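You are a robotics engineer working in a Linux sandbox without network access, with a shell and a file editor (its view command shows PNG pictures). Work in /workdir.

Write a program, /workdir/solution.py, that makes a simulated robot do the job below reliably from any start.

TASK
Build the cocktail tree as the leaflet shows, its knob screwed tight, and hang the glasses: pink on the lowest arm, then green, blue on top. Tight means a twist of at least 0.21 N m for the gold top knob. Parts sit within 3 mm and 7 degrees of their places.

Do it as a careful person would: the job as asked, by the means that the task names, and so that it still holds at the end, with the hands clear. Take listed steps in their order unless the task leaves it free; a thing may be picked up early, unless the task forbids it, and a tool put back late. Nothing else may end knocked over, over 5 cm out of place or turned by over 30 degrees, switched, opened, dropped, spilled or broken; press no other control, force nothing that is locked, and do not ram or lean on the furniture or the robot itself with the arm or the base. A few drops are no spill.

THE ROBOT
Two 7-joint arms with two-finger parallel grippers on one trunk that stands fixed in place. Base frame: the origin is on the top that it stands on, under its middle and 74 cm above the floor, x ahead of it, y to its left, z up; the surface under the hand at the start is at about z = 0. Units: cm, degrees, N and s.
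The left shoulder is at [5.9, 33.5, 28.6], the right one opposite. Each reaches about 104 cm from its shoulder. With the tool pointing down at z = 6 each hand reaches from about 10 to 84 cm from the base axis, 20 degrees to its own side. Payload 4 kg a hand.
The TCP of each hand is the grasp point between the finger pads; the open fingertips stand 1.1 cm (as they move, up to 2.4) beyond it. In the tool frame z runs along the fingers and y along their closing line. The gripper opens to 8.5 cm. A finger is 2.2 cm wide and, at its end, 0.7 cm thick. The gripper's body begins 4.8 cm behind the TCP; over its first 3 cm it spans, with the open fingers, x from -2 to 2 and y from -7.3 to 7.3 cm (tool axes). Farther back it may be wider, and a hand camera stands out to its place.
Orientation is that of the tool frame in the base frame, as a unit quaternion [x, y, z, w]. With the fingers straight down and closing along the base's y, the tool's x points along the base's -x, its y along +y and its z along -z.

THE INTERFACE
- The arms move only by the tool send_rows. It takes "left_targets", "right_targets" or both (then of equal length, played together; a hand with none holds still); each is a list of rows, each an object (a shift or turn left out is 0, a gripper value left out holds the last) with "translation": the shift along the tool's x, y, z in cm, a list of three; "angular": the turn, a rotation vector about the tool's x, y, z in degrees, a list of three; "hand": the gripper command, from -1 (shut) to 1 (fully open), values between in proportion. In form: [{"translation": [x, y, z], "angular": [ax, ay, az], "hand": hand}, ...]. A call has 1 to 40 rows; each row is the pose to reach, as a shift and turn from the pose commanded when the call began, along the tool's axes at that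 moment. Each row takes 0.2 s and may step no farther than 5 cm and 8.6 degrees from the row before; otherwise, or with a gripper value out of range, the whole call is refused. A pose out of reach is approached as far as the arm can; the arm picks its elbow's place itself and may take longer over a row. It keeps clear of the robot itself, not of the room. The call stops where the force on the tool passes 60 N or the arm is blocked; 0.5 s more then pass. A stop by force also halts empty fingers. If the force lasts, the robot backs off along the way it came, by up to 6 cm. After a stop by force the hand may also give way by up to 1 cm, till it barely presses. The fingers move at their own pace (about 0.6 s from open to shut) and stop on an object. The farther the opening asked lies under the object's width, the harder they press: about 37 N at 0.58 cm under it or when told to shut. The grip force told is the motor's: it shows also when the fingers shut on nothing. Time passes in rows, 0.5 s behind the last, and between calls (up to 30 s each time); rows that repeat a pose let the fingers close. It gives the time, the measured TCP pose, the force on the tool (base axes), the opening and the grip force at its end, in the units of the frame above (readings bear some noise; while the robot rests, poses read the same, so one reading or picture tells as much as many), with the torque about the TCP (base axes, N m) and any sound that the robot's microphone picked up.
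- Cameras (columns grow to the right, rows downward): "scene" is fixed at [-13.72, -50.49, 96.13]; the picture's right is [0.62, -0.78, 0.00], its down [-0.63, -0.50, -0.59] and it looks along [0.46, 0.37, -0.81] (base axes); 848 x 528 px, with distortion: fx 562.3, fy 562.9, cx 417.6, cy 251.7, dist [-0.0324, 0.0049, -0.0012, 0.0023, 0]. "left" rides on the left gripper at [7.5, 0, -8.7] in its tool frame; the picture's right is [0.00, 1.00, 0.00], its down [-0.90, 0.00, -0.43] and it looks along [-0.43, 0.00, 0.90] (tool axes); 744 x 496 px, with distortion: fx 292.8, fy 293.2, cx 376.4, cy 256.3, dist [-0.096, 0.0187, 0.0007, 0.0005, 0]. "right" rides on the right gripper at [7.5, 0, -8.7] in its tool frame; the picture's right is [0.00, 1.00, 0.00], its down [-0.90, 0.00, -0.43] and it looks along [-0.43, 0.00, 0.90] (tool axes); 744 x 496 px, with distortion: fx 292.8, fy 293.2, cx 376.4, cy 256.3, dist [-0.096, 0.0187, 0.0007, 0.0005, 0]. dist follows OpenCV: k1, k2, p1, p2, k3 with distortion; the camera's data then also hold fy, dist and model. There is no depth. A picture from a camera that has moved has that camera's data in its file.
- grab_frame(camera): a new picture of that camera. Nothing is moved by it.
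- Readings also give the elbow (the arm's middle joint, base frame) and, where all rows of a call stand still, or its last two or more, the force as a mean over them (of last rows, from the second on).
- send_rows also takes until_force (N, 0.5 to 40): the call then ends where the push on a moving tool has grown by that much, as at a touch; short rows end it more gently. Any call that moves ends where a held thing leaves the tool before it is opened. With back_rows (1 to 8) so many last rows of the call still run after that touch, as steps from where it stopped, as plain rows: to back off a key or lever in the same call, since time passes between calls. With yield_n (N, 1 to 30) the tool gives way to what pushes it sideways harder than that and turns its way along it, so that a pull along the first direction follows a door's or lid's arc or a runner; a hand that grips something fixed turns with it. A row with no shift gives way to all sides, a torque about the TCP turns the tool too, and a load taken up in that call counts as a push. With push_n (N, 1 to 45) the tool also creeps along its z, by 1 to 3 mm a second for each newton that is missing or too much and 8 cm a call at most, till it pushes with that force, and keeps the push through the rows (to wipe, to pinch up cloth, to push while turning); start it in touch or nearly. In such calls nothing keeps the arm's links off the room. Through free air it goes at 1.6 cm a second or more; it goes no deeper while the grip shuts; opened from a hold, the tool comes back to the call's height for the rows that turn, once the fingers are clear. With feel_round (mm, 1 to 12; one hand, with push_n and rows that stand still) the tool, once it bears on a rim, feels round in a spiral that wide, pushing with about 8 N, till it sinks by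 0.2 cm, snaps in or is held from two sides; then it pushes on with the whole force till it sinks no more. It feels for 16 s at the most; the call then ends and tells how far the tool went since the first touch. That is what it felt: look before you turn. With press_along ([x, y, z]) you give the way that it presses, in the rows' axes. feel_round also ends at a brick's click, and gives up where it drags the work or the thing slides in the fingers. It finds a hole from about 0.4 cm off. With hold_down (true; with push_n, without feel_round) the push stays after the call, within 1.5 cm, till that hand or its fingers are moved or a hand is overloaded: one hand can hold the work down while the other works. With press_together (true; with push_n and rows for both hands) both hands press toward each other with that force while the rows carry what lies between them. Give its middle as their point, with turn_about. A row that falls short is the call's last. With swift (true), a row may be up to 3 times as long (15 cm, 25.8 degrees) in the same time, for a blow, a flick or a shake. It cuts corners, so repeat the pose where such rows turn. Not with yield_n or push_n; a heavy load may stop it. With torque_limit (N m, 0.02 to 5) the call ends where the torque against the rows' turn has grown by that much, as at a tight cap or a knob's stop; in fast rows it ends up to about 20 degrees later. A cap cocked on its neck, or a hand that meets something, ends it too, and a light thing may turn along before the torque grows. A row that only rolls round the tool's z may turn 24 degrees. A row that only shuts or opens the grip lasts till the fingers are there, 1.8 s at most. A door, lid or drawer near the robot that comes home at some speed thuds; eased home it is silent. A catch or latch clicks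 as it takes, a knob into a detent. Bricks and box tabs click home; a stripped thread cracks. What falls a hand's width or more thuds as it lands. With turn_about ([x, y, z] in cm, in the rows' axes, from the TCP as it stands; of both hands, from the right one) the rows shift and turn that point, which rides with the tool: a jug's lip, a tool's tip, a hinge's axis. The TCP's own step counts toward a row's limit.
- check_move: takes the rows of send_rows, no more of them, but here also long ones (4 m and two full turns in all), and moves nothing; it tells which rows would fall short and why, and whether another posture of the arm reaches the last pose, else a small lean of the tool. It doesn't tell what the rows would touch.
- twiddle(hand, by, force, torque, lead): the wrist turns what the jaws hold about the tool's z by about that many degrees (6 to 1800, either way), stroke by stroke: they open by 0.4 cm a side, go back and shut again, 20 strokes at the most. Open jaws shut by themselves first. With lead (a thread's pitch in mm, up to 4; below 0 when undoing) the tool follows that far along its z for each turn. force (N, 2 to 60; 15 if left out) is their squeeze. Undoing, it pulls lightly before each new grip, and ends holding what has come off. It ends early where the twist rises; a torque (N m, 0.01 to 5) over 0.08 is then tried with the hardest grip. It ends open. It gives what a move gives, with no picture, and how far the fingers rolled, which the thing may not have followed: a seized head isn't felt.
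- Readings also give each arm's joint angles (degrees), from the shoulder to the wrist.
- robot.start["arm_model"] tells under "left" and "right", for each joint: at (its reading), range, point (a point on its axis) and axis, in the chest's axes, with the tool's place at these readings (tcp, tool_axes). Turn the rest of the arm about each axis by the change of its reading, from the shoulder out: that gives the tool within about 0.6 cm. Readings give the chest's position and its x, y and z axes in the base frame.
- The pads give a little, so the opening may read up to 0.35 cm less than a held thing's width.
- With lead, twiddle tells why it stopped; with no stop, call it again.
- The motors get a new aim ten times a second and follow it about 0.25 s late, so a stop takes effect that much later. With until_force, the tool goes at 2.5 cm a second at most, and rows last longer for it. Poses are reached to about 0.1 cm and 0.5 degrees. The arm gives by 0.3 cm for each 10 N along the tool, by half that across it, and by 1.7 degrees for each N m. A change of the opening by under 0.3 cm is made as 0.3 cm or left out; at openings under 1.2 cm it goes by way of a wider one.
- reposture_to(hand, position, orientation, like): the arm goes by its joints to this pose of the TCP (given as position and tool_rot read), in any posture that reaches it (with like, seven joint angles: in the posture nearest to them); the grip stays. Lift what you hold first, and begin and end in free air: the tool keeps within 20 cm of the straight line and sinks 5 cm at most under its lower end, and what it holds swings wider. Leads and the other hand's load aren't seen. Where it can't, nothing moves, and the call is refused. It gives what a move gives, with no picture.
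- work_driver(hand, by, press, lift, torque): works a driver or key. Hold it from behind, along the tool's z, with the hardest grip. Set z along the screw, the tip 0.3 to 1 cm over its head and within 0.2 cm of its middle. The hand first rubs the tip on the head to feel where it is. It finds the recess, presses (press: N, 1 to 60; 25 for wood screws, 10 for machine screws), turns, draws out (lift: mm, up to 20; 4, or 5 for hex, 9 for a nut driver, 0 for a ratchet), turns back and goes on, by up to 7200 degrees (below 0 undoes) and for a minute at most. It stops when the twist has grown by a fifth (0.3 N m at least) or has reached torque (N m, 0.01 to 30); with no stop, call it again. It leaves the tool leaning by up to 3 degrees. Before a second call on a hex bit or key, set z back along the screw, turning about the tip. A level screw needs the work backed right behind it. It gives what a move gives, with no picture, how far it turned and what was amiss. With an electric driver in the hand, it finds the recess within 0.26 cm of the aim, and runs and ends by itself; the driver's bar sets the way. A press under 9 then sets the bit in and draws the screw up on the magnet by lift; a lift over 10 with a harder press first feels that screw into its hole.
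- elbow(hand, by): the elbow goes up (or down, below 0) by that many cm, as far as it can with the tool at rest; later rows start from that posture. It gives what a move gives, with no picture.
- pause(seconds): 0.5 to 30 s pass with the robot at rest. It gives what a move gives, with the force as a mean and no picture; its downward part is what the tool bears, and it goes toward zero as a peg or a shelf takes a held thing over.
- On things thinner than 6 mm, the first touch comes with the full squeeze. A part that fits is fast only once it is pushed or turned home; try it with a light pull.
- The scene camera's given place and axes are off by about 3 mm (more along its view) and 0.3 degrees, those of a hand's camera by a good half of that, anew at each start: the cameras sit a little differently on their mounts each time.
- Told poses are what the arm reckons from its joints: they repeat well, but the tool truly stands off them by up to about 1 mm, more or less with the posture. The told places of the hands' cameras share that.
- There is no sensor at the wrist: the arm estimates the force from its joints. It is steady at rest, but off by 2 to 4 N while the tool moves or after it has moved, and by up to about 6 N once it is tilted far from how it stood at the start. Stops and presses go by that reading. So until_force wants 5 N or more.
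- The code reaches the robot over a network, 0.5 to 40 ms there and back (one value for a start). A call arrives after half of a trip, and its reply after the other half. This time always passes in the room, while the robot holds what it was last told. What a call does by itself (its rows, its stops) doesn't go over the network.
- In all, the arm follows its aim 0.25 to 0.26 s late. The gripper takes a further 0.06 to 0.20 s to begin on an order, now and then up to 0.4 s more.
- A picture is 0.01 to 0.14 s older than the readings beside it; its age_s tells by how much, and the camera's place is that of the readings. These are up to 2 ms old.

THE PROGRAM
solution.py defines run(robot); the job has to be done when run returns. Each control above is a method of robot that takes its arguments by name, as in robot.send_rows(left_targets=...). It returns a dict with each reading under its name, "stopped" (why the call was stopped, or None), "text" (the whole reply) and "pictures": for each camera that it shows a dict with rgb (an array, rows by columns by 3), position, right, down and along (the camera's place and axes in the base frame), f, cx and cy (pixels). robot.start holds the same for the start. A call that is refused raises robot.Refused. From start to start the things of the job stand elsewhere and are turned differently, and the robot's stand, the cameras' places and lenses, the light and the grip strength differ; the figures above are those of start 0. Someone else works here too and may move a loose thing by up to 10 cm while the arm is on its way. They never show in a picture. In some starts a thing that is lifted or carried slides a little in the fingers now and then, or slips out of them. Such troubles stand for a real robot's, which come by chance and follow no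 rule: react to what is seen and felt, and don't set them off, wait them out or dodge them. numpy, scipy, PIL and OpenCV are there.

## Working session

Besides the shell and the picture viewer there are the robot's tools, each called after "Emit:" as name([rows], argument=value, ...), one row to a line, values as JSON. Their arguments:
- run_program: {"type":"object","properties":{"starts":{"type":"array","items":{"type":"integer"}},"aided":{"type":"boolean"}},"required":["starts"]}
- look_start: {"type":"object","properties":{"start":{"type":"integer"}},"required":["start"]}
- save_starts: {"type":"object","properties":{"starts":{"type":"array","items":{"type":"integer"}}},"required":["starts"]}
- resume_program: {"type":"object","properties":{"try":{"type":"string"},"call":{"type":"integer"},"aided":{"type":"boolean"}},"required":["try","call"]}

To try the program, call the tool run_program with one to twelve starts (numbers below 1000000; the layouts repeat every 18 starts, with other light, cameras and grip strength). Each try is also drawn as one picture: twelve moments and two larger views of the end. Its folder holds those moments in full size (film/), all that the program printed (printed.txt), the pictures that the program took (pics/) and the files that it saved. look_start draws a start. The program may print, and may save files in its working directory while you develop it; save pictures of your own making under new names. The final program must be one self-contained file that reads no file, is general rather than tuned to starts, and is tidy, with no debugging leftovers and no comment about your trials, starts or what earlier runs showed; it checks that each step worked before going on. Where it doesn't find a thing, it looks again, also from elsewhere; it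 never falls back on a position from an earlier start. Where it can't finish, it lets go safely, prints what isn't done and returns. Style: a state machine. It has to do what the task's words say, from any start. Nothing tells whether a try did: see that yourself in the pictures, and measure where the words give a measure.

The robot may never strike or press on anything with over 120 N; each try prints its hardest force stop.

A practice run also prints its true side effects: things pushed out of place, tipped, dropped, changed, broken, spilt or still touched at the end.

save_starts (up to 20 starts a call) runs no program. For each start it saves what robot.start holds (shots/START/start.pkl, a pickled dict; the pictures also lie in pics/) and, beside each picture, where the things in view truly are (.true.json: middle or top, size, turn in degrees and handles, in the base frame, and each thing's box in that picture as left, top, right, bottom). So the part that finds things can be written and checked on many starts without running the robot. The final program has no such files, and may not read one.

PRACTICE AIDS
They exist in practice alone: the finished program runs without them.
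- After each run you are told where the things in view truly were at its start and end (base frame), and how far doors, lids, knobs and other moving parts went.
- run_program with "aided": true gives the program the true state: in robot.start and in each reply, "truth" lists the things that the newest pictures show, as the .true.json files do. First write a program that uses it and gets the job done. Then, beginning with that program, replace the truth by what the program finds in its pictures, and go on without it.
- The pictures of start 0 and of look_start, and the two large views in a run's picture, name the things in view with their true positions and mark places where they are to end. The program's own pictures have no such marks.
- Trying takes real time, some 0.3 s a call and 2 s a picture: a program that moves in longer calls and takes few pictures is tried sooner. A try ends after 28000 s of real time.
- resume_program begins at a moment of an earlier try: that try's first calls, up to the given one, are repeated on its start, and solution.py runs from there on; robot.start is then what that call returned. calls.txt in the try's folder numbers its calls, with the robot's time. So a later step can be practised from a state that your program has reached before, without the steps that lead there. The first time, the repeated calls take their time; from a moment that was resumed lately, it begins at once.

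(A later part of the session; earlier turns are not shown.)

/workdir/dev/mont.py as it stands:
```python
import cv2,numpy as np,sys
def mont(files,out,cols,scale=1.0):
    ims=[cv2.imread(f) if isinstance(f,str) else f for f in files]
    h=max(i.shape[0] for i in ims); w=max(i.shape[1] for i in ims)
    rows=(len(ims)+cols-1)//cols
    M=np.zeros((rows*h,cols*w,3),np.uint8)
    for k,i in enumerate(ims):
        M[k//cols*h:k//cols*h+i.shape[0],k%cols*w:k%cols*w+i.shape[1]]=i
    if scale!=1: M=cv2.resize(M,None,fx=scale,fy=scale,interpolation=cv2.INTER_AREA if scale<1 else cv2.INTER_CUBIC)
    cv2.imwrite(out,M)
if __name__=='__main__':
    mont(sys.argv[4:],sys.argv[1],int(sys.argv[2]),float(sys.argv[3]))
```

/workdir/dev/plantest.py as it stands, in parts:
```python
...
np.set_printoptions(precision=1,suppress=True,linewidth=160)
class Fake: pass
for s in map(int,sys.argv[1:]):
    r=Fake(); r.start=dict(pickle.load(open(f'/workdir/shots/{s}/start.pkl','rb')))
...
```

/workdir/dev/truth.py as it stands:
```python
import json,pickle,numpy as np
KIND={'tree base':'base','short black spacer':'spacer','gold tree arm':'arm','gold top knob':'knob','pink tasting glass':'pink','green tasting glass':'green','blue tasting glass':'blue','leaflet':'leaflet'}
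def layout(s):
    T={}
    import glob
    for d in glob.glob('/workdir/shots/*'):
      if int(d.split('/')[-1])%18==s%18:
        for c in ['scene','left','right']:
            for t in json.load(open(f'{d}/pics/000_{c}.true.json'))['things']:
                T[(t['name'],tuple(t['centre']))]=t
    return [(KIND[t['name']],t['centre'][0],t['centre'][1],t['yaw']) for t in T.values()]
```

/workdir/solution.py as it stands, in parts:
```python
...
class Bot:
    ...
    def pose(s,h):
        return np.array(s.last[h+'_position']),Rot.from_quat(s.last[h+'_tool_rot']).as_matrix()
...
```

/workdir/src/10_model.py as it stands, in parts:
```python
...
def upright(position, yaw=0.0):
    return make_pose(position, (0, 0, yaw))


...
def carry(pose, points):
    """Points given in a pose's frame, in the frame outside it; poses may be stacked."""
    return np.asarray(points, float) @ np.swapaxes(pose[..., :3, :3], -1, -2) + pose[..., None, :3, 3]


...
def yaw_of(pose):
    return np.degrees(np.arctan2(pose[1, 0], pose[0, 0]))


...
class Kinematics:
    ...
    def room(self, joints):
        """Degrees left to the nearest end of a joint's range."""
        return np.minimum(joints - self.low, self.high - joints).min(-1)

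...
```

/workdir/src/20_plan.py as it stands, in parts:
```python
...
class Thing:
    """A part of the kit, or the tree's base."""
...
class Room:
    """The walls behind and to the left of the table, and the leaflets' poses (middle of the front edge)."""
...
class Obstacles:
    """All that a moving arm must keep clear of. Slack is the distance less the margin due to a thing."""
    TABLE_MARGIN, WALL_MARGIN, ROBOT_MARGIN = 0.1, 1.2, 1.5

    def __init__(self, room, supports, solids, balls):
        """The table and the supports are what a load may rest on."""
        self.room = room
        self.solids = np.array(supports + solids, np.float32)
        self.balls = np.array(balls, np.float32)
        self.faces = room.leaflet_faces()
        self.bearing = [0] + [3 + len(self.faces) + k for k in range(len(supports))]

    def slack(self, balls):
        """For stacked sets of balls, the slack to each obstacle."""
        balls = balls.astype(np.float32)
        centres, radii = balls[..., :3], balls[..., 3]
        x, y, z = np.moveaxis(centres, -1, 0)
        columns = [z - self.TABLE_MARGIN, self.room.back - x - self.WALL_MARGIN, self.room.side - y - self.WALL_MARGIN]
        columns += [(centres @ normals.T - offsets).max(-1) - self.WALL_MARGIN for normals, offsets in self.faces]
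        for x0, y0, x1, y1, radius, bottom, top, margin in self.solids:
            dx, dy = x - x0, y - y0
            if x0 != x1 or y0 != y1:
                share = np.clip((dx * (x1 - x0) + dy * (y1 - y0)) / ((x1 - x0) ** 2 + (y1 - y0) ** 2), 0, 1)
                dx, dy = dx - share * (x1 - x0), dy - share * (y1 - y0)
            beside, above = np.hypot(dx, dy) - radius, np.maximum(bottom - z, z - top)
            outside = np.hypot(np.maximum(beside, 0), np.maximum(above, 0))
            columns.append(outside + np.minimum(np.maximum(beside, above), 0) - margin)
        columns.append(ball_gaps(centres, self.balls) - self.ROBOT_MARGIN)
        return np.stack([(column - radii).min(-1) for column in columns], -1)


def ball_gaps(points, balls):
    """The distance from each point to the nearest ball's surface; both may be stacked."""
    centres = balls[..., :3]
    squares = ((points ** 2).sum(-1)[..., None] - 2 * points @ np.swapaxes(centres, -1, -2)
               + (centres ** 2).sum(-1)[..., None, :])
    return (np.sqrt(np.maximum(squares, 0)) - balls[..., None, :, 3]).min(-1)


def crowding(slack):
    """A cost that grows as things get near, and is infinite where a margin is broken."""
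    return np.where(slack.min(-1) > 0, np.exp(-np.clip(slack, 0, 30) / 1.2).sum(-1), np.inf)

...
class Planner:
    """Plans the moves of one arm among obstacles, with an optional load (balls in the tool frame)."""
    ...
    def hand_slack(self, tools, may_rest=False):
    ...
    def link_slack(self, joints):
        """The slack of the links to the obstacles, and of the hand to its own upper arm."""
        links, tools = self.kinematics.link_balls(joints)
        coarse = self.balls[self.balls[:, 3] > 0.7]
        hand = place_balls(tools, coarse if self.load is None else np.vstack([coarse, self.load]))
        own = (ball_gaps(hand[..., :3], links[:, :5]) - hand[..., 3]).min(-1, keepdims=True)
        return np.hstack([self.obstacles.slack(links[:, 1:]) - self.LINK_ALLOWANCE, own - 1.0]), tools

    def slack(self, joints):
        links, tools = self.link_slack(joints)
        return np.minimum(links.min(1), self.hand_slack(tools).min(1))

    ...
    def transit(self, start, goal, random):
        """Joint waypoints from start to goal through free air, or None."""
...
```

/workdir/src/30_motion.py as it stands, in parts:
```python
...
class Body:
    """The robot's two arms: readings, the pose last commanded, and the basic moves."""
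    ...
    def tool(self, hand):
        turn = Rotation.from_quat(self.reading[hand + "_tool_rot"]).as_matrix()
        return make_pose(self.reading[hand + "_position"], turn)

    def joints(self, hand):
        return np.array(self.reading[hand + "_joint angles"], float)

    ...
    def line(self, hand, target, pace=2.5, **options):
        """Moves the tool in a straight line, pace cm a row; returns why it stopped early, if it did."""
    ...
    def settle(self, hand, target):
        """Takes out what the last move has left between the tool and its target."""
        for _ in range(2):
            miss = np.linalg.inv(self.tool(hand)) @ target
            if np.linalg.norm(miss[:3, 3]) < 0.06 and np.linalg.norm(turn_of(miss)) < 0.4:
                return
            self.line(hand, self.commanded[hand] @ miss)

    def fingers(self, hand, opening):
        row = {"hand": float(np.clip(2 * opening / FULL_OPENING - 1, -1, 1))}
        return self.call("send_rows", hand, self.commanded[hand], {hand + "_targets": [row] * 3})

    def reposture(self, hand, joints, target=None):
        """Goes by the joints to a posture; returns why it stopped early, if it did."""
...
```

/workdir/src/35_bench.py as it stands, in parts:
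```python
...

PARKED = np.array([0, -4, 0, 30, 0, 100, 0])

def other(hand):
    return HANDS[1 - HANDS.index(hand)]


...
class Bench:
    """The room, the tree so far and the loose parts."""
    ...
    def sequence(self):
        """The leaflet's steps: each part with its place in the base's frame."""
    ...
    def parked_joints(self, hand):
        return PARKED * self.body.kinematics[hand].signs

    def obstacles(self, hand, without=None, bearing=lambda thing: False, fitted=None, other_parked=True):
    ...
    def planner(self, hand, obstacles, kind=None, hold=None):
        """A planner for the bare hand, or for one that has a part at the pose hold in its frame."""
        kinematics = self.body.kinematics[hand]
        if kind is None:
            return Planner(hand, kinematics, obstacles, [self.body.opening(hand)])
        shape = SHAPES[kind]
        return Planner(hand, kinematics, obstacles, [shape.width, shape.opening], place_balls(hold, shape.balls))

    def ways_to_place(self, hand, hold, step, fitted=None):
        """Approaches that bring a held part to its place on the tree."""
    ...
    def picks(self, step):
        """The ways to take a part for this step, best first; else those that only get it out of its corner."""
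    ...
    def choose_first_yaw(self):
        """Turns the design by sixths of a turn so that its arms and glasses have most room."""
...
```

```bash
cd /workdir; cat > dev/dbg1.py <<'E'
src=open('/workdir/dev/plantest.py').read()
hook='''
_tr=Planner.transit
def tr(self,a,b,r):
    t=time.time(); p=_tr(self,a,b,r)
    if p is None:
        J=np.linspace(a,b,14); print('X',self.hand,a,b,round(time.time()-t,1)); print('  link',self.link_slack(J)[0].min(1),self.link_slack(J)[0].argmin(1)); T=self.link_slack(J)[1]; print('  hand',self.hand_slack(T).min(1),self.hand_slack(T).argmin(1),len(self.obstacles.solids)+5)
    return p
Planner.transit=tr
Bench.choose_first_yaw=lambda s:None
class Fake: pass
'''
exec(src.replace('class Fake: pass\n',hook))
E
python3 dev/dbg1.py 0 10
```

```text
X right [  0.  -4.  -0.  30.  -0. 100.  -0.] [63.9 42.7 -0.5 94.3 21.5 84.2 20.3] 2.5
  link [4.7 4.8 4.7 4.6 4.5 4.2 3.9 3.5 3.1 2.7 2.4 2.2 2.  1.9] [35 35 35 35 35 35 35 35 35 35 35 35 35 35]
  hand [24.6 20.4 17.2 14.3 12.2 11.4 11.9 13.5 13.3  9.   7.4  3.9  4.7  7. ] [1 1 1 1 1 1 1 1 6 6 6 6 6 6] 36
X right [63.9 42.7 -0.5 94.3 21.5 84.2 20.3] [66.9 38.  -1.5 72.4 41.1 91.5 58.6] 3.0
  link [1.9 1.9 1.9 1.9 1.9 2.  2.  2.  2.  2.  2.  2.  2.  2.1] [34 34 34 34 34 34 34 34 34 34 34 34 34 34]
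  hand [6.6 5.6 4.3 3.3 2.6 2.3 1.8 1.3 1.2 0.9 1.2 1.3 2.3 3.7] [25  6  6  6  6  6  6  6  6  6  6  6  6  6] 35
X right [  0.  -4.  -0.  30.  -0. 100.  -0.] [27.8 49.2 -0.1 79.3 -0.6 96.5 -0.7] 2.0
  link [4.7 4.8 4.7 4.6 4.3 4.  3.5 3.1 2.7 2.4 2.1 2.  1.9 1.9] [35 35 35 35 35 35 35 35 35 35 35 35 35 35]
  hand [24.6 20.5 17.2 13.1  9.8  7.5  6.2  5.7  6.2  7.1  8.3 10.2  8.3  6.8] [ 1  1  1  1  1  1  1  1  1  1  1  1  6 18] 36
X right [27.8 49.2 -0.1 79.3 -0.6 96.5 -0.7] [68.1 30.9 -2.4 85.6 46.2 79.3 63.2] 2.9
  link [1.9 1.9 1.9 1.9 1.9 1.9 2.  2.  2.1 2.1 2.2 2.3 2.4 2.5] [34 34 34 34 34 34 34 34 34 34 34 34 34 34]
  hand [ 6.5  5.   3.2  2.1  2.   0.  -1.1  0.   2.   4.2  3.8  2.8  2.3  3.7] [17  6  6  6  6  6  6  6  6  6  6  6  6  6] 35
X right [ 21.4  17.2   3.9 107.9 -57.4  54.3 -73.7] [ 66.   56.4   1.6  48.1 -16.8  88.5 -48.7] 2.2
  link [3.9 3.5 3.2 2.9 2.6 2.4 2.2 2.  1.9 1.9 1.9 1.9 2.  2.2] [35 35 35 35 35 35 35 35 35 35 35 35 35 35]
  hand [ 5.7  5.5  6.4  7.   5.6  5.   5.3  6.6  8.8 10.6 11.8 12.9 10.5  7.9] [ 6  6  6  6  6  6  6  6  6 16 16 33 33 33] 36
X right [ 66.   56.4   1.6  48.1 -16.8  88.5 -48.7] [ 26.2  26.7   0.6  79.9 -21.   75.5 -81. ] 2.8
  link [2.2 2.  2.  1.9 1.9 1.9 1.9 2.  2.1 2.2 2.3 2.5 2.7 2.9] [31 31 31 31 31 31 31 31 31 31 31 31 31 31]
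  hand [4.  4.5 5.1 6.3 8.2 6.7 5.8 4.4 2.  0.9 1.7 2.4 3.2 3.9] [28 29 29 29 29 16 16  6  6  6  6  6  6  6] 32
X left [ -0.  -4.   0.  30.   0. 100.   0.] [ 57.3  57.5   0.4  39.1 -15.1  86.2 -78.6] 2.3
  link [4.7 4.8 4.7 4.5 4.1 3.6 3.1 2.6 2.3 2.  1.9 1.9 2.  2.2] [33 33 33 33 33 33 33 33 33 33 33 33 33 33]
  hand [25.4 20.8 17.  13.3  9.9  7.4  5.9  5.5  6.   7.6 10.1 11.2 11.9  9.1] [ 1  1  1  1  1  1  1  1  1  1  1 20 20 24] 36
X left [ 57.3  57.5   0.4  39.1 -15.1  86.2 -78.6] [ 28.9  44.1   0.3  48.8 -10.4  98.2 -43.1] 2.4
  link [2.2 2.2 2.1 2.1 2.  2.  1.9 1.9 1.9 1.9 1.9 1.9 1.9 1.9] [32 32 32 32 32 32 32 32 32 32 32 32 32 32]
  hand [ 8.1  9.2 10.3  8.   6.2  4.4  2.5  0.9 -0.8 -2.4 -1.7 -0.3  1.8  4. ] [26 26 20 20 20 20 20 20 20 20 20 20 20 22] 35
X left [ 28.9  44.1   0.3  48.8 -10.4  98.2 -43.1] [ -0.  -4.   0.  30.   0. 100.   0.] 2.6
  link [1.9 2.  2.1 2.3 2.6 3.  3.4 3.8 4.2 4.4 4.6 4.7 4.8 4.7] [33 33 33 33 33 33 33 33 33 33 33 33 33 33]
  hand [ 5.3  4.   3.2  2.9  3.1  3.8  5.1  6.9  9.2 12.  15.4 19.  22.  25.6] [1 1 1 1 1 1 1 1 1 1 1 1 1 1] 36
X left [ -0.  -4.   0.  30.   0. 100.   0.] [  68.3   59.7    6.7   49.6  -47.5   40.1 -117.9] 2.3
  link [4.7 4.8 4.7 4.4 4.  3.5 3.  2.5 2.2 2.  1.9 1.9 2.1 2.4] [33 33 33 33 33 33 33 33 33 33 33 33 33 33]
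  hand [25.4 19.5 14.8 11.3  7.8  5.6  4.7  5.4  7.5 11.  15.  18.4 15.   8.9] [ 1  1  1  1  1  1  1  1  1  1  1  4 25 25] 36
X left [  68.3   59.7    6.7   49.6  -47.5   40.1 -117.9] [  5.2  32.7   0.3  74.4 -39.8  95.2 -59.5] 2.8
  link [2.4 2.2 2.1 2.  2.  1.9 1.9 1.9 1.9 2.  2.  2.1 2.2 2.4] [32 32 32 32 32 32 32 32 32 32 32  1 32 32]
  hand [10.3 10.2  8.   8.4 10.   6.7  5.4  6.2  2.8  0.6  1.8  3.   3.4  5.7] [ 0 25 25 25 20 20 20 20 20 20 20 22 22 22] 35
X left [ -0.  -4.   0.  30.   0. 100.   0.] [ 57.4  54.3   0.1  51.7 -22.4  94.2 -47. ] 2.3
  link [4.7 4.8 4.7 4.5 4.2 3.8 3.3 2.8 2.4 2.1 2.  1.9 1.9 2.1] [33 33 33 33 33 33 33 33 33 33 33 33 33 33]
  hand [25.4 21.  17.6 14.  11.2  9.4  8.6  9.  10.3 12.7 10.9  7.7  7.1  8.5] [ 1  1  1  1  1  1  1  1  1  1 20 26 26 26] 36
X left [ 57.4  54.3   0.1  51.7 -22.4  94.2 -47. ] [ 14.6   3.7   1.4  95.5 -30.4  75.9 -95.9] 3.2
  link [2.1 1.9 1.9 1.9 2.  2.2 2.5 2.8 3.2 3.7 4.1 4.4 4.6 4.7] [32 32 32 32 32 32 32 32 32 32 32 32 32 32]
  hand [8.5 7.3 7.2 5.5 3.5 3.2 4.5 5.1 4.  4.1 5.1 6.4 8.  9.7] [26 26 26 26 26 26 26 22 22 22 22 22 22 22] 35
0: yaw 0.0 0s | sp r t45 c2/2 nXX | ar l t20 c2/1 n21 | sp r t45 c1/2 nXX | ar l t32 c2/1 n22 | sp r t45 c4/2 n21 | ar r t20 c3/1 nXX | kn r t0 c4/2 n22 | pi l t15 c1/2 nXX | NOPARK | pi r t30 c1/2 n22 | gr l t45 c1/2 nXX | gr r t30 c1/2 n42 | bl l t30 c1/1 nXX | bl l t30 c1/1 n12 55s
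X left [ -0.  -4.   0.  30.   0. 100.   0.] [ 39.3  41.3 -22.2 102.8  78.7  -7.7 130.6] 1.8
  link [0.6 0.6 0.8 1.3 2.  2.5 3.1 3.6 3.2 2.8 2.5 2.3 2.1 2. ] [ 2  2  2  2  2  2  2 33 33 33 33 33 33 33]
  hand [ 2.1  2.7  4.4  5.8  0.8 -3.2 -5.8 -7.  -6.  -2.7  1.6  5.5  8.9  7.5] [ 2  2  2  1  1  1  1  1  1  1  1  3  3 21] 36
X left [ 55.8  22.    6.8 100.5 125.5 -63.9 110.6] [ -0.  -4.   0.  30.   0. 100.   0.] 1.8
  link [3.3 3.6 3.8 4.  4.2 3.7 3.1 2.5 2.1 1.5 0.9 0.6 0.5 0.6] [33 33 33 33 33  2  2  2  2  2  2  2  2  2]
  hand [ 7.5 13.5 20.6 11.4  3.6 -1.3 -3.  -2.2  0.2  3.7  1.5 -0.4 -0.   2. ] [ 6 35  1  1  1  1  1  1  1  1  2  2  2  2] 36
X right [ 19.1  14.2   0.6 112.3 -21.2  94.1 -24.1] [54.5 59.1 -0.  44.2  9.7 94.2 28.6] 2.1
  link [4.2 3.8 3.5 3.1 2.7 2.5 2.2 2.  1.9 1.9 1.9 2.  2.1 2.3] [35 35 35 35 35 35 35 35 35 35 35 35 35 35]
  hand [ 5.7  5.1  5.9  7.5  9.9 12.8 13.5 12.1 11.4 11.4 11.1  9.7  8.7  7.5] [ 6  6  6  6  6  6 27 27 27 27  3  3  3  3] 36
X right [54.5 59.1 -0.  44.2  9.7 94.2 28.6] [ 51.7   8.9   0.1 105.6  -1.3  85.5  -3.3] 2.6
  link [2.3 2.1 1.9 1.9 1.9 2.  2.2 2.4 2.7 3.1 3.5 4.  4.3 4.5] [31 31 31 31 31 31 31 31 31 31 31 31 31 31]
  hand [ 5.8  6.6  7.8  9.3 10.9 12.4  9.7  6.9  4.5  2.8  2.9  3.4  3.7  0.9] [23 23 23 23 23  6  6  6  6  6  6  6  6 31] 32
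10: yaw 0.0 0s | sp l t45 c2/2 nX2 | NOPARK | ar r t20 c2/2 n21 | sp r t45 c1/2 n11 | ar r t20 c2/5 nXX | sp r t45 c2/2 n12 | ar r t20 c2/1 n21 | kn r t0 c1/2 n11 | pi r t30 c1/2 n21 | pi-RELAY r t45 c2/1 n12 | gr r t30 c1/1 n21 | gr r t30 c1/9 n22 | bl r t30 c1/1 n11 | bl r t30 c1/1 n21 26s
```

```bash
cd /workdir; python3 - <<'E'
s=open('/workdir/src/20_plan.py').read()
s=s.replace("self.obstacles.slack(links[:, 1:])","self.obstacles.slack(links[:, 2:])")
old=s[s.index("    def slack(self, balls):"):s.index("def ball_gaps")]
new='''    def slack(self, balls):
        """For stacked sets of balls, the slack to each obstacle; FAR where it is plainly ample."""
        balls = balls.astype(np.float32)
        centres, radii = np.ascontiguousarray(balls[..., :3]), balls[..., 3]
        x, y, z = (np.ascontiguousarray(balls[..., k]) for k in range(3))
        low, high = centres.min((0, 1)) - radii.max() - self.FAR, centres.max((0, 1)) + radii.max() + self.FAR
        columns = [z - self.TABLE_MARGIN, self.room.back - x - self.WALL_MARGIN, self.room.side - y - self.WALL_MARGIN]
        for normals, offsets in self.faces:
            planes = [x * nx + y * ny + z * nz - offset for (nx, ny, nz), offset in zip(normals.tolist(), offsets.tolist())]
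            columns.append(np.maximum.reduce(planes) - self.WALL_MARGIN)
        for x0, y0, x1, y1, radius, bottom, top, margin in self.solids:
            if (top < low[2] or min(x0, x1) - radius > high[0] or max(x0, x1) + radius < low[0]
                    or min(y0, y1) - radius > high[1] or max(y0, y1) + radius < low[1]):
                columns.append(None)
                continue
            dx, dy = x - x0, y - y0
            if x0 != x1 or y0 != y1:
                share = np.clip((dx * (x1 - x0) + dy * (y1 - y0)) / ((x1 - x0) ** 2 + (y1 - y0) ** 2), 0, 1)
                dx, dy = dx - share * (x1 - x0), dy - share * (y1 - y0)
            beside, above = np.sqrt(dx * dx + dy * dy) - radius, np.maximum(bottom - z, z - top)
            outside = np.sqrt(np.maximum(beside, 0) ** 2 + np.maximum(above, 0) ** 2)
            columns.append(outside + np.minimum(np.maximum(beside, above), 0) - margin)
        reach = self.balls[:, 3:]
        near = self.balls[((self.balls[:, :3] + reach > low) & (self.balls[:, :3] - reach < high)).all(1)]
        columns.append(ball_gaps(centres, near) - self.ROBOT_MARGIN if len(near) else None)
        return np.stack([np.full(len(balls), self.FAR) if column is None else (column - radii).min(-1)
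                         for column in columns], -1)


'''
s=s.replace(old,new).replace("TABLE_MARGIN, WALL_MARGIN, ROBOT_MARGIN = 0.1, 1.2, 1.5","TABLE_MARGIN, WALL_MARGIN, ROBOT_MARGIN, FAR = 0.1, 1.2, 1.5, 7.0")
open('/workdir/src/20_plan.py','w').write(s)
s=open('/workdir/src/35_bench.py').read()
s=s.replace("PARKED = np.array([0, -4, 0, 30, 0, 100, 0])","PARKED = {\"left\": np.array([-20, 3, 0, 20, 0, 85, 0]), \"right\": np.array([0, 0, 0, 20, 0, 85, 0])}")
s=s.replace("PARKED * self","PARKED[hand] * self")
open('/workdir/src/35_bench.py','w').write(s)
E
export OMP_NUM_THREADS=1 OPENBLAS_NUM_THREADS=1; (python3 dev/plantest.py 0 1 2 3 4 5 6 7 8 > /tmp/p1.txt 2>&1 &  python3 dev/plantest.py 9 10 11 12 13 14 15 16 17 > /tmp/p2.txt 2>&1; wait); cat /tmp/p1.txt /tmp/p2.txt
```

```text
0: yaw 120.0 10s | sp r t45 c2/2 n22 | ar r t32 c2/1 n22 | sp r t45 c1/2 n22 | ar l t20 c2/1 n21 | sp r t45 c4/3 n22 | ar r t20 c3/1 n11 | kn r t0 c4/2 n22 | pi l t15 c1/3 n22 | pi r t30 c1/2 n21 | gr r t30 c1/2 n11 | gr r t15 c1/2 n11 | bl l t30 c1/1 n22 | bl l t30 c1/1 n22 13s
1: yaw 0.0 6s | sp l t45 c2/2 n22 | ar l t20 c1/1 n12 | sp l t45 c2/2 n12 | ar l t20 c1/1 n12 | sp l t45 c4/2 n11 | ar l t20 c1/1 n12 | kn l t0 c2/2 n11 | pi l t30 c1/3 n21 | pi l t30 c5/2 n13 | gr l t30 c1/2 n21 | gr l t30 c3/2 n14 | bl l t30 c1/1 n32 | bl l t30 c1/1 n24 8s
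2: yaw 120.0 9s | sp r t45 c2/2 n21 | ar l t20 c2/1 n22 | sp r t45 c1/2 n21 | ar l t20 c2/2 n32 | sp r t0 c1/2 n21 | ar l t32 c3/2 n32 | kn r t0 c1/2 n22 | pi r t30 c1/5 n25 | pi l t30 c1/2 n22 | gr r t30 c1/1 n32 | gr l t30 c1/1 n22 | bl r t30 c1/1 n21 | bl l t30 c1/2 n12 14s
3: yaw 60.0 10s | sp r t45 c1/2 n21 | ar r t20 c2/1 n11 | sp r t45 c2/2 n11 | ar r t20 c2/1 n22 | spacer:none | ar r t20 c2/2 n12 | kn r t0 c1/2 n11 | pi r t15 c1/2 n22 | pi r t30 c1/2 n21 | gr r t15 c1/2 n12 | gr r t45 c3/2 n11 | bl r t30 c1/1 n11 | bl r t30 c2/1 n12 10s
4: yaw 120.0 8s | sp r t45 c1/2 n22 | ar l t20 c2/1 n22 | sp l t45 c1/2 n11 | ar l t20 c1/1 n12 | sp l t45 c1/2 n11 | ar l t20 c2/1 n11 | kn l t0 c1/2 n11 | pi r t30 c1/2 n21 | pi l t30 c4/2 n21 | gr l t30 c1/2 n21 | gr l t30 c1/2 n12 | bl r t30 c1/1 n21 | bl l t30 c1/1 n21 11s
5: yaw 60.0 8s | sp r t45 c2/2 n21 | ar l t20 c2/1 n22 | sp l t45 c2/2 n21 | ar l t20 c2/1 n11 | sp r t25 c3/3 n34 | ar l t32 c3/1 n22 | kn l t0 c1/2 n21 | pi l t30 c1/2 n12 | pi r t30 c2/3 n24 | gr l t30 c1/1 n12 | gr l t30 c1/1 n21 | bl l t30 c0/1 n13 | bl r t30 c3/2 n22 13s
6: yaw 60.0 11s | sp r t45 c2/3 n23 | ar r t20 c2/2 n22 | sp r t45 c2/3 n11 | ar r t20 c2/1 n11 | spacer:none | ar r t8 c4/1 n21 | kn r t0 c1/2 n11 | pi l t15 c1/2 n22 | pi r t30 c1/3 n22 | gr r t30 c1/2 n11 | gr l t15 c3/2 n23 | bl r t30 c0/1 n21 | bl r t30 c1/1 n12 13s
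7: yaw 0.0 7s | sp r t45 c1/2 n21 | ar-RELAY l t10 c2/12 n22 | sp r t45 c1/2 n51 | ar r t32 c3/1 n13 | sp r t45 c2/2 n12 | ar l t20 c2/7 n22 | kn l t0 c1/3 n11 | pi l t30 c1/2 n11 | pi-RELAY r t15 c1/5 n21 | gr l t30 c0/1 n21 | gr l t30 c1/2 n12 | bl-RELAY r t0 c0/5 n21 | bl l t30 c1/1 n22 14s
8: yaw 0.0 10s | sp l t45 c2/2 n22 | ar r t20 c1/1 n22 | sp r t45 c1/2 n11 | ar l t20 c2/1 n22 | sp l t45 c2/2 n22 | ar r t10 c3/1 n21 | kn r t0 c2/2 n22 | pi r t30 c0/2 n23 | pi l t30 c3/2 n21 | gr r t30 c1/2 n22 | gr r t30 c1/2 n12 | bl r t30 c1/2 n34 | bl l t30 c2/1 n21 12s
9: yaw 60.0 10s | sp r t45 c1/2 n21 | ar r t20 c2/1 n21 | sp r t45 c1/2 n11 | ar r t20 c2/1 n11 | sp r t45 c2/2 n11 | arm:FAIL | kn-RELAY r t35 c1/5 n22 | pi r t30 c1/2 n12 | pi r t30 c1/2 n21 | gr l t15 c1/1 n21 | gr r t30 c1/1 n22 | bl r t30 c1/1 n12 | bl r t30 c1/1 n12 13s
10: yaw 0.0 9s | sp l t45 c2/2 n31 | ar l t20 c2/1 n21 | sp l t45 c2/2 n11 | ar l t20 c2/5 n11 | sp r t45 c2/3 n21 | ar r t20 c2/1 n11 | kn r t0 c1/2 n11 | pi r t30 c1/2 n21 | pi-RELAY r t45 c2/5 n12 | gr r t30 c1/2 n21 | gr r t30 c1/9 n12 | bl l t30 c1/1 n22 | bl r t30 c1/1 n21 12s
11: yaw 60.0 10s | sp r t45 c1/2 n21 | ar r t20 c2/1 n11 | sp r t45 c1/2 n11 | ar r t20 c2/1 n11 | sp r t25 c1/2 n12 | ar r t20 c1/1 n12 | kn r t0 c2/2 n11 | pi r t30 c1/2 n22 | pink:none | gr r t30 c1/2 n22 | green:FAIL | bl r t30 c1/1 n22 | bl r t30 c1/1 n12 10s
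12: yaw 60.0 8s | sp r t45 c1/2 n21 | ar l t20 c2/1 n22 | sp-RELAY r t0 c1/4 n21 | ar l t20 c2/1 n21 | sp l t25 c1/2 n11 | ar l t20 c2/1 n12 | kn l t0 c1/2 n11 | pi l t30 c1/2 n22 | pi l t45 c2/2 n12 | gr l t30 c1/2 n12 | gr r t30 c4/2 n23 | bl l t30 c1/1 n21 | bl l t15 c1/1 n22 10s
13: yaw 0.0 10s | sp l t45 c2/2 n21 | ar l t20 c2/1 n22 | sp r t45 c2/2 n31 | ar l t20 c2/1 n21 | sp l t0 c1/2 n11 | ar l t32 c4/1 n12 | kn-RELAY l t35 c1/6 n12 | pi l t30 c1/3 n12 | pink:FAIL | gr l t30 c1/2 n23 | green:none | bl l t30 c1/1 n21 | bl r t30 c1/1 n21 10s
14: yaw 60.0 9s | sp r t45 c2/2 n21 | ar l t20 c2/1 n22 | sp-RELAY l t0 c1/4 n11 | ar l t20 c2/2 n21 | sp r t25 c2/2 n21 | ar r t20 c3/2 n12 | kn r t0 c1/2 n11 | pi l t30 c1/2 n23 | pi l t30 c1/3 n22 | gr l t15 c0/2 n12 | gr l t15 c2/1 n11 | bl l t30 c1/1 n11 | bl l t30 c1/1 n11 13s
15: yaw 120.0 12s | sp r t45 c1/2 n31 | ar l t20 c2/1 n32 | sp r t45 c1/2 n31 | ar r t8 c2/1 n32 | sp l t0 c2/2 n22 | ar r t10 c5/1 n31 | kn r t0 c1/2 n22 | pi l t30 c1/3 n22 | pi l t15 c4/2 n12 | gr l t15 c1/2 n22 | gr l t15 c4/1 n21 | bl l t30 c1/1 n11 | bl l t30 c2/1 n22 12s
16: yaw 60.0 12s | sp l t45 c1/2 n21 | ar r t32 c2/1 n33 | sp r t45 c1/2 n21 | ar r t20 c1/1 n11 | sp l t45 c2/2 n21 | ar l t20 c1/1 n22 | kn l t0 c1/2 n22 | pi r t30 c1/2 n21 | pi r t30 c2/2 n13 | gr r t30 c1/2 n21 | gr l t30 c3/2 n22 | bl r t30 c1/1 n22 | bl l t15 c1/1 n22 13s
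17: yaw 60.0 8s | sp r t45 c2/2 n22 | ar l t32 c2/1 n22 | sp r t45 c2/2 n21 | ar l t20 c1/1 n21 | sp l t45 c2/2 n11 | ar l t20 c2/1 n22 | kn l t0 c1/2 n21 | pi r t30 c1/2 n21 | pi l t45 c2/2 n21 | gr r t30 c1/1 n21 | gr r t15 c2/2 n12 | bl l t30 c1/1 n21 | bl r t30 c1/1 n22 11s
```

```bash
cd /workdir; cat > dev/exp1.py <<'E'
import pickle
np.set_printoptions(precision=2,suppress=True,linewidth=200)
KIND={'tree base':'base','short black spacer':'spacer','gold tree arm':'arm','gold top knob':'knob','pink tasting glass':'pink','green tasting glass':'green','blue tasting glass':'blue','leaflet':'leaflet'}
class X:
    def __init__(s,robot):
        s.robot=robot; s.body=Body(robot); s.b=Bench(s.body); s.rnd=np.random.default_rng(0); s.n=0
        T=robot.start['truth']; b=s.b
        for t in T:
            k=KIND[t['name']]; p=upright((*t['centre'][:2],t['foot_top_z'][0]),t['yaw'])
            if k=='base': b.base=Thing(k,p)
            elif k=='leaflet':
                x,y=t['centre'][:2]; back=64 if x<55 else 70
                if y>-20: b.room=Room(back,y+31,[upright((x-9.65,y,0)),upright((back-20.5,y+33-141,0))])
            elif p[2,3]<1: b.loose.append(Thing(k,p))
    def snap(s,c,name):
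        r=s.robot.grab_frame(camera=c); s.n+=1
        pickle.dump(dict(pic=r['pictures'][c],truth=r.get('truth'),reading={k:v for k,v in s.body.reading.items() if k not in('pictures','truth')},cam=c),open(f'v{s.n:03d}_{name}.pkl','wb'))
        return r.get('truth')
    def say(s,h,m):
        r=s.body.reading; print(f"{r['time_s']:.0f}",m,h,r[h+'_position'],'F',r[h+'_force'],'T',r[h+'_wrist_torque'],'gap',r[h+'_finger_gap'],r[h+'_finger_force'],r['stopped'],[l for l in r['text'].split('\n') if 'sound' in l or 'hear' in l])
    def travel(s,pl,q,target=None):
        h=pl.hand; path=pl.transit(s.body.joints(h),q,s.rnd)
        for k,w in enumerate(path):
            st=s.body.reposture(h,w,target if k==len(path)-1 else None)
            e=np.abs(s.body.joints(h)-w).max()
            if st or e>3: print('  repo',st,round(e,1))
    def park(s,h):
        if np.abs(s.body.joints(h)-s.b.parked_joints(h)).max()>5:
            s.travel(s.b.planner(h,s.b.obstacles(h,other_parked=False)),s.b.parked_joints(h))
    def near(s,T,kind,p):
        c=[t for t in T if KIND[t['name']]==kind]
        return min(c,key=lambda t:np.linalg.norm(np.array(t['centre'])-p)) if c else None
    def step(s,st,k):
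        b,body=s.b,s.body; sh=SHAPES[st.kind]
        for _ in range(3):
            p=b.picks(st)[0]; a=p.approach; h=a.hand
            s.park(other(h)); body.fingers(h,sh.opening)
            s.travel(b.planner(h,b.obstacles(h)),a.joints,a.waypoints[0])
            T=s.snap(h,f'{k}_{st.kind}_hover'); t=s.near(T,st.kind,p.thing.pose[:3,3])
            if np.linalg.norm(np.array(t['centre'][:2])-p.thing.pose[:2,3])<0.5: break
            print('MOVED',t,p.thing.pose[:3,3]); p.thing.pose=upright((*t['centre'][:2],0),t['yaw'])
        body.line(h,a.waypoints[2]); s.snap(h,f'{k}_{st.kind}_low')
        body.line(h,a.waypoints[3],until_force=8); body.settle(h,a.waypoints[3]); body.fingers(h,0); s.say(h,'grip '+st.kind)
        hold=np.linalg.inv(body.tool(h))@p.thing.pose; hold[1,3]=0
        b.loose.remove(p.thing)
        for w in a.waypoints[2::-2]: body.line(h,w)
        s.say(h,'lifted')
        W=b.ways_to_place(h,hold,st)[0]
        s.travel(b.planner(h,b.obstacles(h),st.kind,hold),W.joints,W.waypoints[0])
        T=s.snap(h,f'{k}_{st.kind}_held'); P=body.tool(h)@hold; t=s.near(T,st.kind,P[:3,3]); print('  held exp',carry(P,[(0,0,sh.height/2)])[0],round(yaw_of(P),1),'true',t['centre'],t['yaw'],t['tilt'],'base',s.near(T,'base',P[:3,3]))
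        body.line(h,W.waypoints[2]); body.settle(h,W.waypoints[2]); s.snap(h,f'{k}_{st.kind}_entry')
        body.line(h,W.waypoints[3],until_force=8); s.say(h,'down'); print('  left to go',body.tool(h)[:3,3]-W.waypoints[3][:3,3])
        if st.kind=='knob': return h,W
        body.fingers(h,sh.opening); s.say(h,'released'); body.line(h,W.waypoints[0]); b.fitted.append(st)
        T=s.snap(h,f'{k}_{st.kind}_done'); P=b.base.pose@st.pose; t=s.near(T,st.kind,carry(P,[(0,0,sh.height/2)])[0]); print('  placed',t and (t['centre'],t['yaw'],t['tilt'],t['foot_top_z']),'want',P[:3,3],round(yaw_of(P))); t=s.near(T,'base',P[:3,3])
        if t: print('  base',t['centre'],t['yaw'],t['tilt']); b.base.pose=upright((*t['centre'][:2],0),t['yaw'])
E
cat src/[123]*.py dev/exp1.py > solution.py; cat >> solution.py <<'E'
def run(robot):
    x=X(robot); x.b.choose_first_yaw()
    for k,st in enumerate(x.b.sequence()[:7]): x.step(st,k)
    pickle.dump((x.b.room,x.b.first_yaw),open('state.pkl','wb')) if 0 else print(x.b.first_yaw)
E
```

```text
(no output)
```

Emit:
run_program(starts=[0], aided=true)

```text
start 0: the program crashed; ended at 166 s after 88 calls; force stops 0; side effects: none; picture: runs/005_start0/film.png
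truly, at the start (base frame, cm): tree base middle [42.7, 1.9, 10.3], turned -1.0 degrees; short black spacer middle [35.6, -16.8, 2.3], turned -168.0 degrees; gold tree arm middle [9.5, 20.8, 0.6], turned 14.0 degrees; pink tasting glass middle [59.3, -19.0, 3.3], turned -126.0 degrees; pink tasting glass middle [34.6, -26.3, 3.3], turned 53.0 degrees; short black spacer middle [13.0, -38.5, 2.3], turned 26.0 degrees; gold tree arm middle [30.4, 28.7, 0.6], turned -106.0 degrees; green tasting glass middle [29.0, -49.3, 3.3], turned -100.0 degrees; green tasting glass middle [47.4, -44.5, 3.3], turned -173.0 degrees; short black spacer middle [29.6, -10.6, 2.3], turned -100.0 degrees; gold tree arm middle [41.3, 33.6, 0.6], turned -85.0 degrees; blue tasting glass middle [25.0, -19.1, 3.3], turned -158.0 degrees; blue tasting glass middle [17.8, 3.6, 3.3], turned -120.0 degrees; gold top knob middle [32.0, -36.4, 2.2], turned 70.0 degrees; leaflet middle [57.8, 36.9, 13.3], turned -91.0 degrees
truly, at the end (base frame, cm): tree base middle [42.7, 1.9, 10.3], turned -1.0 degrees; short black spacer middle [42.7, 1.9, 10.4], turned -136.0 degrees; gold tree arm middle [9.5, 20.8, 0.6], turned 14.0 degrees; pink tasting glass middle [59.3, -19.0, 3.3], turned -126.0 degrees; pink tasting glass middle [34.6, -26.3, 3.3], turned 53.0 degrees; short black spacer middle [13.0, -38.5, 2.3], turned 26.0 degrees; gold tree arm middle [42.7, 1.9, 7.5], turned 119.0 degrees; green tasting glass middle [29.0, -49.3, 3.3], turned -100.0 degrees; green tasting glass middle [47.4, -44.5, 3.3], turned -173.0 degrees; short black spacer middle [42.7, 1.9, 4.7], turned -61.0 degrees; gold tree arm middle [42.7, 1.9, 13.2], turned 179.0 degrees; blue tasting glass middle [25.0,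 -19.1, 3.3], turned -158.0 degrees; blue tasting glass middle [17.8, 3.6, 3.3], turned -120.0 degrees; gold top knob middle [32.0, -36.4, 2.2], turned 70.0 degrees; yellow pulp sieve middle [22.5, -75.5, 1.3], turned -90.0 degrees; funnel cradle middle [33.0, -76.0, 0.6], turned -90.0 degrees
 F [1.4, -1.4, 0.3] T [0.12, 0.19, -0.13] gap 3.4 0.0 None []
  placed ([42.7, 1.9, 7.5], 119.0, 0, [6.9, 8.1]) want [42.7  1.9  6.7] 119
  base [42.7, 1.9, 10.3] -1.0 0
  repo None 12.5
103 grip spacer right [35.43, -15.98, 3.68] F [0.8, -0.8, -1.8] T [-0.24, -0.03, -0.22] gap 2.48 36.9 None []
105 lifted right [35.41, -15.94, 14.64] F [2.0, -0.4, -2.1] T [-0.35, 0.27, -0.27] gap 2.48 36.1 None []
  held exp [42.71  1.91 27.43] -136.1 true [42.8, 1.9, 27.5] -136.0 0 base {'name': 'tree base', 'centre': [42.7, 1.9, 10.3], 'size': [15.0, 15.0, 20.7], 'yaw': -1.0, 'tilt': 0, 'foot_top_z': [0.0, 20.7]}
117 down right [42.11, 2.51, 11.77] F [1.8, 0.4, 3.1] T [-0.27, 0.29, -0.39] gap 2.48 37.1 None []
  left to go [-0.01  0.    0.19]
118 released right [42.1, 2.51, 11.77] F [2.1, 0.7, -0.7] T [-0.21, 0.26, -0.38] gap 4.56 0.1 None []
  placed ([42.7, 1.9, 10.4], -136.0, 0, [8.1, 12.6]) want [42.7  1.9  7.9] -1
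  base [42.7, 1.9, 10.3] -1.0 0
  repo None 8.8
137 grip arm left [41.69, 28.89, 2.88] F [-0.3, 0.0, -0.3] T [0.21, 0.04, 0.15] gap 1.2 36.3 None []
140 lifted left [41.71, 28.89, 13.94] F [-0.2, 1.1, -1.6] T [-0.13, -0.12, -0.08] gap 1.2 36.6 None []
  held exp [42.71  1.93 25.8 ] 179.2 true [42.7, 1.9, 25.5] 179.0 3 base {'name': 'tree base', 'centre': [42.7, 1.9, 10.3], 'size': [15.0, 15.0, 20.7], 'yaw': -1.0, 'tilt': 0, 'foot_top_z': [0.0, 20.7]}
149 down left [37.96, 1.9, 15.64] F [-1.5, -0.4, 5.7] T [-0.24, -0.26, -0.07] gap 1.2 36.9 None []
  left to go [-0.01 -0.07  0.36]
151 released left [37.95, 1.92, 15.64] F [-1.0, -0.3, -0.2] T [-0.22, 0.01, -0.06] gap 3.4 0.3 None []
  placed ([42.7, 1.9, 13.2], 179.0, 0, [12.6, 13.8]) want [42.7  1.9 12.4] 179
  base [42.7, 1.9, 10.3] -1.0 0
  repo None 9.7
Traceback (most recent call last):
  File "solution.py", line 794, in run
    for k,st in enumerate(x.b.sequence()[:7]): x.step(st,k)
                                               ~~~~~~^^^^^^
  File "solution.py", line 774, in step
    T=s.snap(h,f'{k}_{st.kind}_hover'); t=s.near(T,st.kind,p.thing.pose[:3,3])
                                          ~~~~~~^^^^^^^^^^^^^^^^^^^^^^^^^^^^^^
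  File "solution.py", line 766, in near
    c=[t for t in T if KIND[t['name']]==kind]
                       ~~~~^^^^^^^^^^^
KeyError: 'yellow pulp sieve'
```

```bash
cd /workdir; D=$(ls -d runs/* | tail -1); cut -c1-230 $D/printed.txt | sed "s/'size.*//" | head -48; tail -2 $D/calls.txt
```

```text
  repo None 12.6
33 grip spacer right [29.52, -9.76, 3.62] F [1.5, -0.7, 0.2] T [-0.01, 0.11, -0.28] gap 2.4 36.6 None []
35 lifted right [29.51, -9.78, 14.68] F [0.9, -1.8, -1.1] T [0.13, 0.0, -0.15] gap 2.4 37.0 None []
  held exp [42.71  1.91 27.48] -60.8 true [42.7, 1.9, 27.5] -61.0 0 base {'name': 'tree base', 'centre': [42.7, 1.9, 10.3], 
47 down right [42.06, 2.47, 6.01] F [1.5, -0.2, 4.6] T [-0.13, 0.25, -0.3] gap 2.4 36.6 None []
  left to go [-0.05 -0.03  0.19]
49 released right [42.06, 2.47, 6.0] F [2.4, 0.4, 0.8] T [-0.09, 0.26, -0.29] gap 4.6 0.1 None []
  placed ([42.7, 1.9, 4.7], -61.0, 0, [2.4, 6.9]) want [42.7  1.9  2.2] -1
  base [42.7, 1.9, 10.3] -1.0 0
  repo None 12.5
  repo None 4.0
68 grip arm right [28.96, 23.78, 2.89] F [-0.2, 4.0, 2.9] T [-0.8, 0.07, -0.07] gap 1.2 36.5 None []
70 lifted right [28.96, 23.71, 13.91] F [0.1, 2.2, 0.3] T [-0.49, 0.02, -0.03] gap 1.2 37.4 None []
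  held exp [42.69  1.89 25.73] 118.9 true [42.7, 1.9, 25.7] 119.0 0 base {'name': 'tree base', 'centre': [42.7, 1.9, 10.3], 
87 down right [40.21, 6.33, 9.79] F [2.3, -2.0, 1.5] T [0.03, 0.17, -0.17] gap 1.2 36.7 stopped in row 6 (right hand): the force on the tool changed by as much as was asked; the commanded pose now lies on the row's line, as far al
  left to go [ 0.01 -0.04  0.2 ]
88 released right [40.21, 6.33, 9.79] F [1.4, -1.4, 0.3] T [0.12, 0.19, -0.13] gap 3.4 0.0 None []
  placed ([42.7, 1.9, 7.5], 119.0, 0, [6.9, 8.1]) want [42.7  1.9  6.7] 119
  base [42.7, 1.9, 10.3] -1.0 0
  repo None 12.5
103 grip spacer right [35.43, -15.98, 3.68] F [0.8, -0.8, -1.8] T [-0.24, -0.03, -0.22] gap 2.48 36.9 None []
105 lifted right [35.41, -15.94, 14.64] F [2.0, -0.4, -2.1] T [-0.35, 0.27, -0.27] gap 2.48 36.1 None []
  held exp [42.71  1.91 27.43] -136.1 true [42.8, 1.9, 27.5] -136.0 0 base {'name': 'tree base', 'centre': [42.7, 1.9, 10.3], 
117 down right [42.11, 2.51, 11.77] F [1.8, 0.4, 3.1] T [-0.27, 0.29, -0.39] gap 2.48 37.1 None []
  left to go [-0.01  0.    0.19]
118 released right [42.1, 2.51, 11.77] F [2.1, 0.7, -0.7] T [-0.21, 0.26, -0.38] gap 4.56 0.1 None []
  placed ([42.7, 1.9, 10.4], -136.0, 0, [8.1, 12.6]) want [42.7  1.9  7.9] -1
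  base [42.7, 1.9, 10.3] -1.0 0
  repo None 8.8
137 grip arm left [41.69, 28.89, 2.88] F [-0.3, 0.0, -0.3] T [0.21, 0.04, 0.15] gap 1.2 36.3 None []
140 lifted left [41.71, 28.89, 13.94] F [-0.2, 1.1, -1.6] T [-0.13, -0.12, -0.08] gap 1.2 36.6 None []
  held exp [42.71  1.93 25.8 ] 179.2 true [42.7, 1.9, 25.5] 179.0 3 base {'name': 'tree base', 'centre': [42.7, 1.9, 10.3], 
149 down left [37.96, 1.9, 15.64] F [-1.5, -0.4, 5.7] T [-0.24, -0.26, -0.07] gap 1.2 36.9 None []
  left to go [-0.01 -0.07  0.36]
151 released left [37.95, 1.92, 15.64] F [-1.0, -0.3, -0.2] T [-0.22, 0.01, -0.06] gap 3.4 0.3 None []
  placed ([42.7, 1.9, 13.2], 179.0, 0, [12.6, 13.8]) want [42.7  1.9 12.4] 179
  base [42.7, 1.9, 10.3] -1.0 0
  repo None 9.7
Traceback (most recent call last):
  File "solution.py", line 794, in run
    for k,st in enumerate(x.b.sequence()[:7]): x.step(st,k)
                                               ~~~~~~^^^^^^
  File "solution.py", line 774, in step
    T=s.snap(h,f'{k}_{st.kind}_hover'); t=s.near(T,st.kind,p.thing.pose[:3,3])
87 166.1 s reposture_to
88 166.1 s grab_frame
```

```bash
cd /workdir; cat > dev/show.py <<'E'
import sys,pickle,cv2,glob,os
sys.path.insert(0,'/workdir/dev')
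from mont import mont
out,cols,scale=sys.argv[1],int(sys.argv[2]),float(sys.argv[3])
ims=[]
for f in sys.argv[4:]:
    im=pickle.load(open(f,'rb'))['pic']['rgb'][:,:,::-1].copy()
    cv2.putText(im,os.path.basename(f)[:-4],(5,20),0,0.7,(0,0,255),2); ims.append(im)
mont(ims,out,cols,scale)
E
D=runs/005_start0; python3 dev/show.py pics/a.png 3 0.8 $D/v00{1,3,4,5,6,8,9}*.pkl $D/v01{3,8}*.pkl
```

```text
(no output)
```

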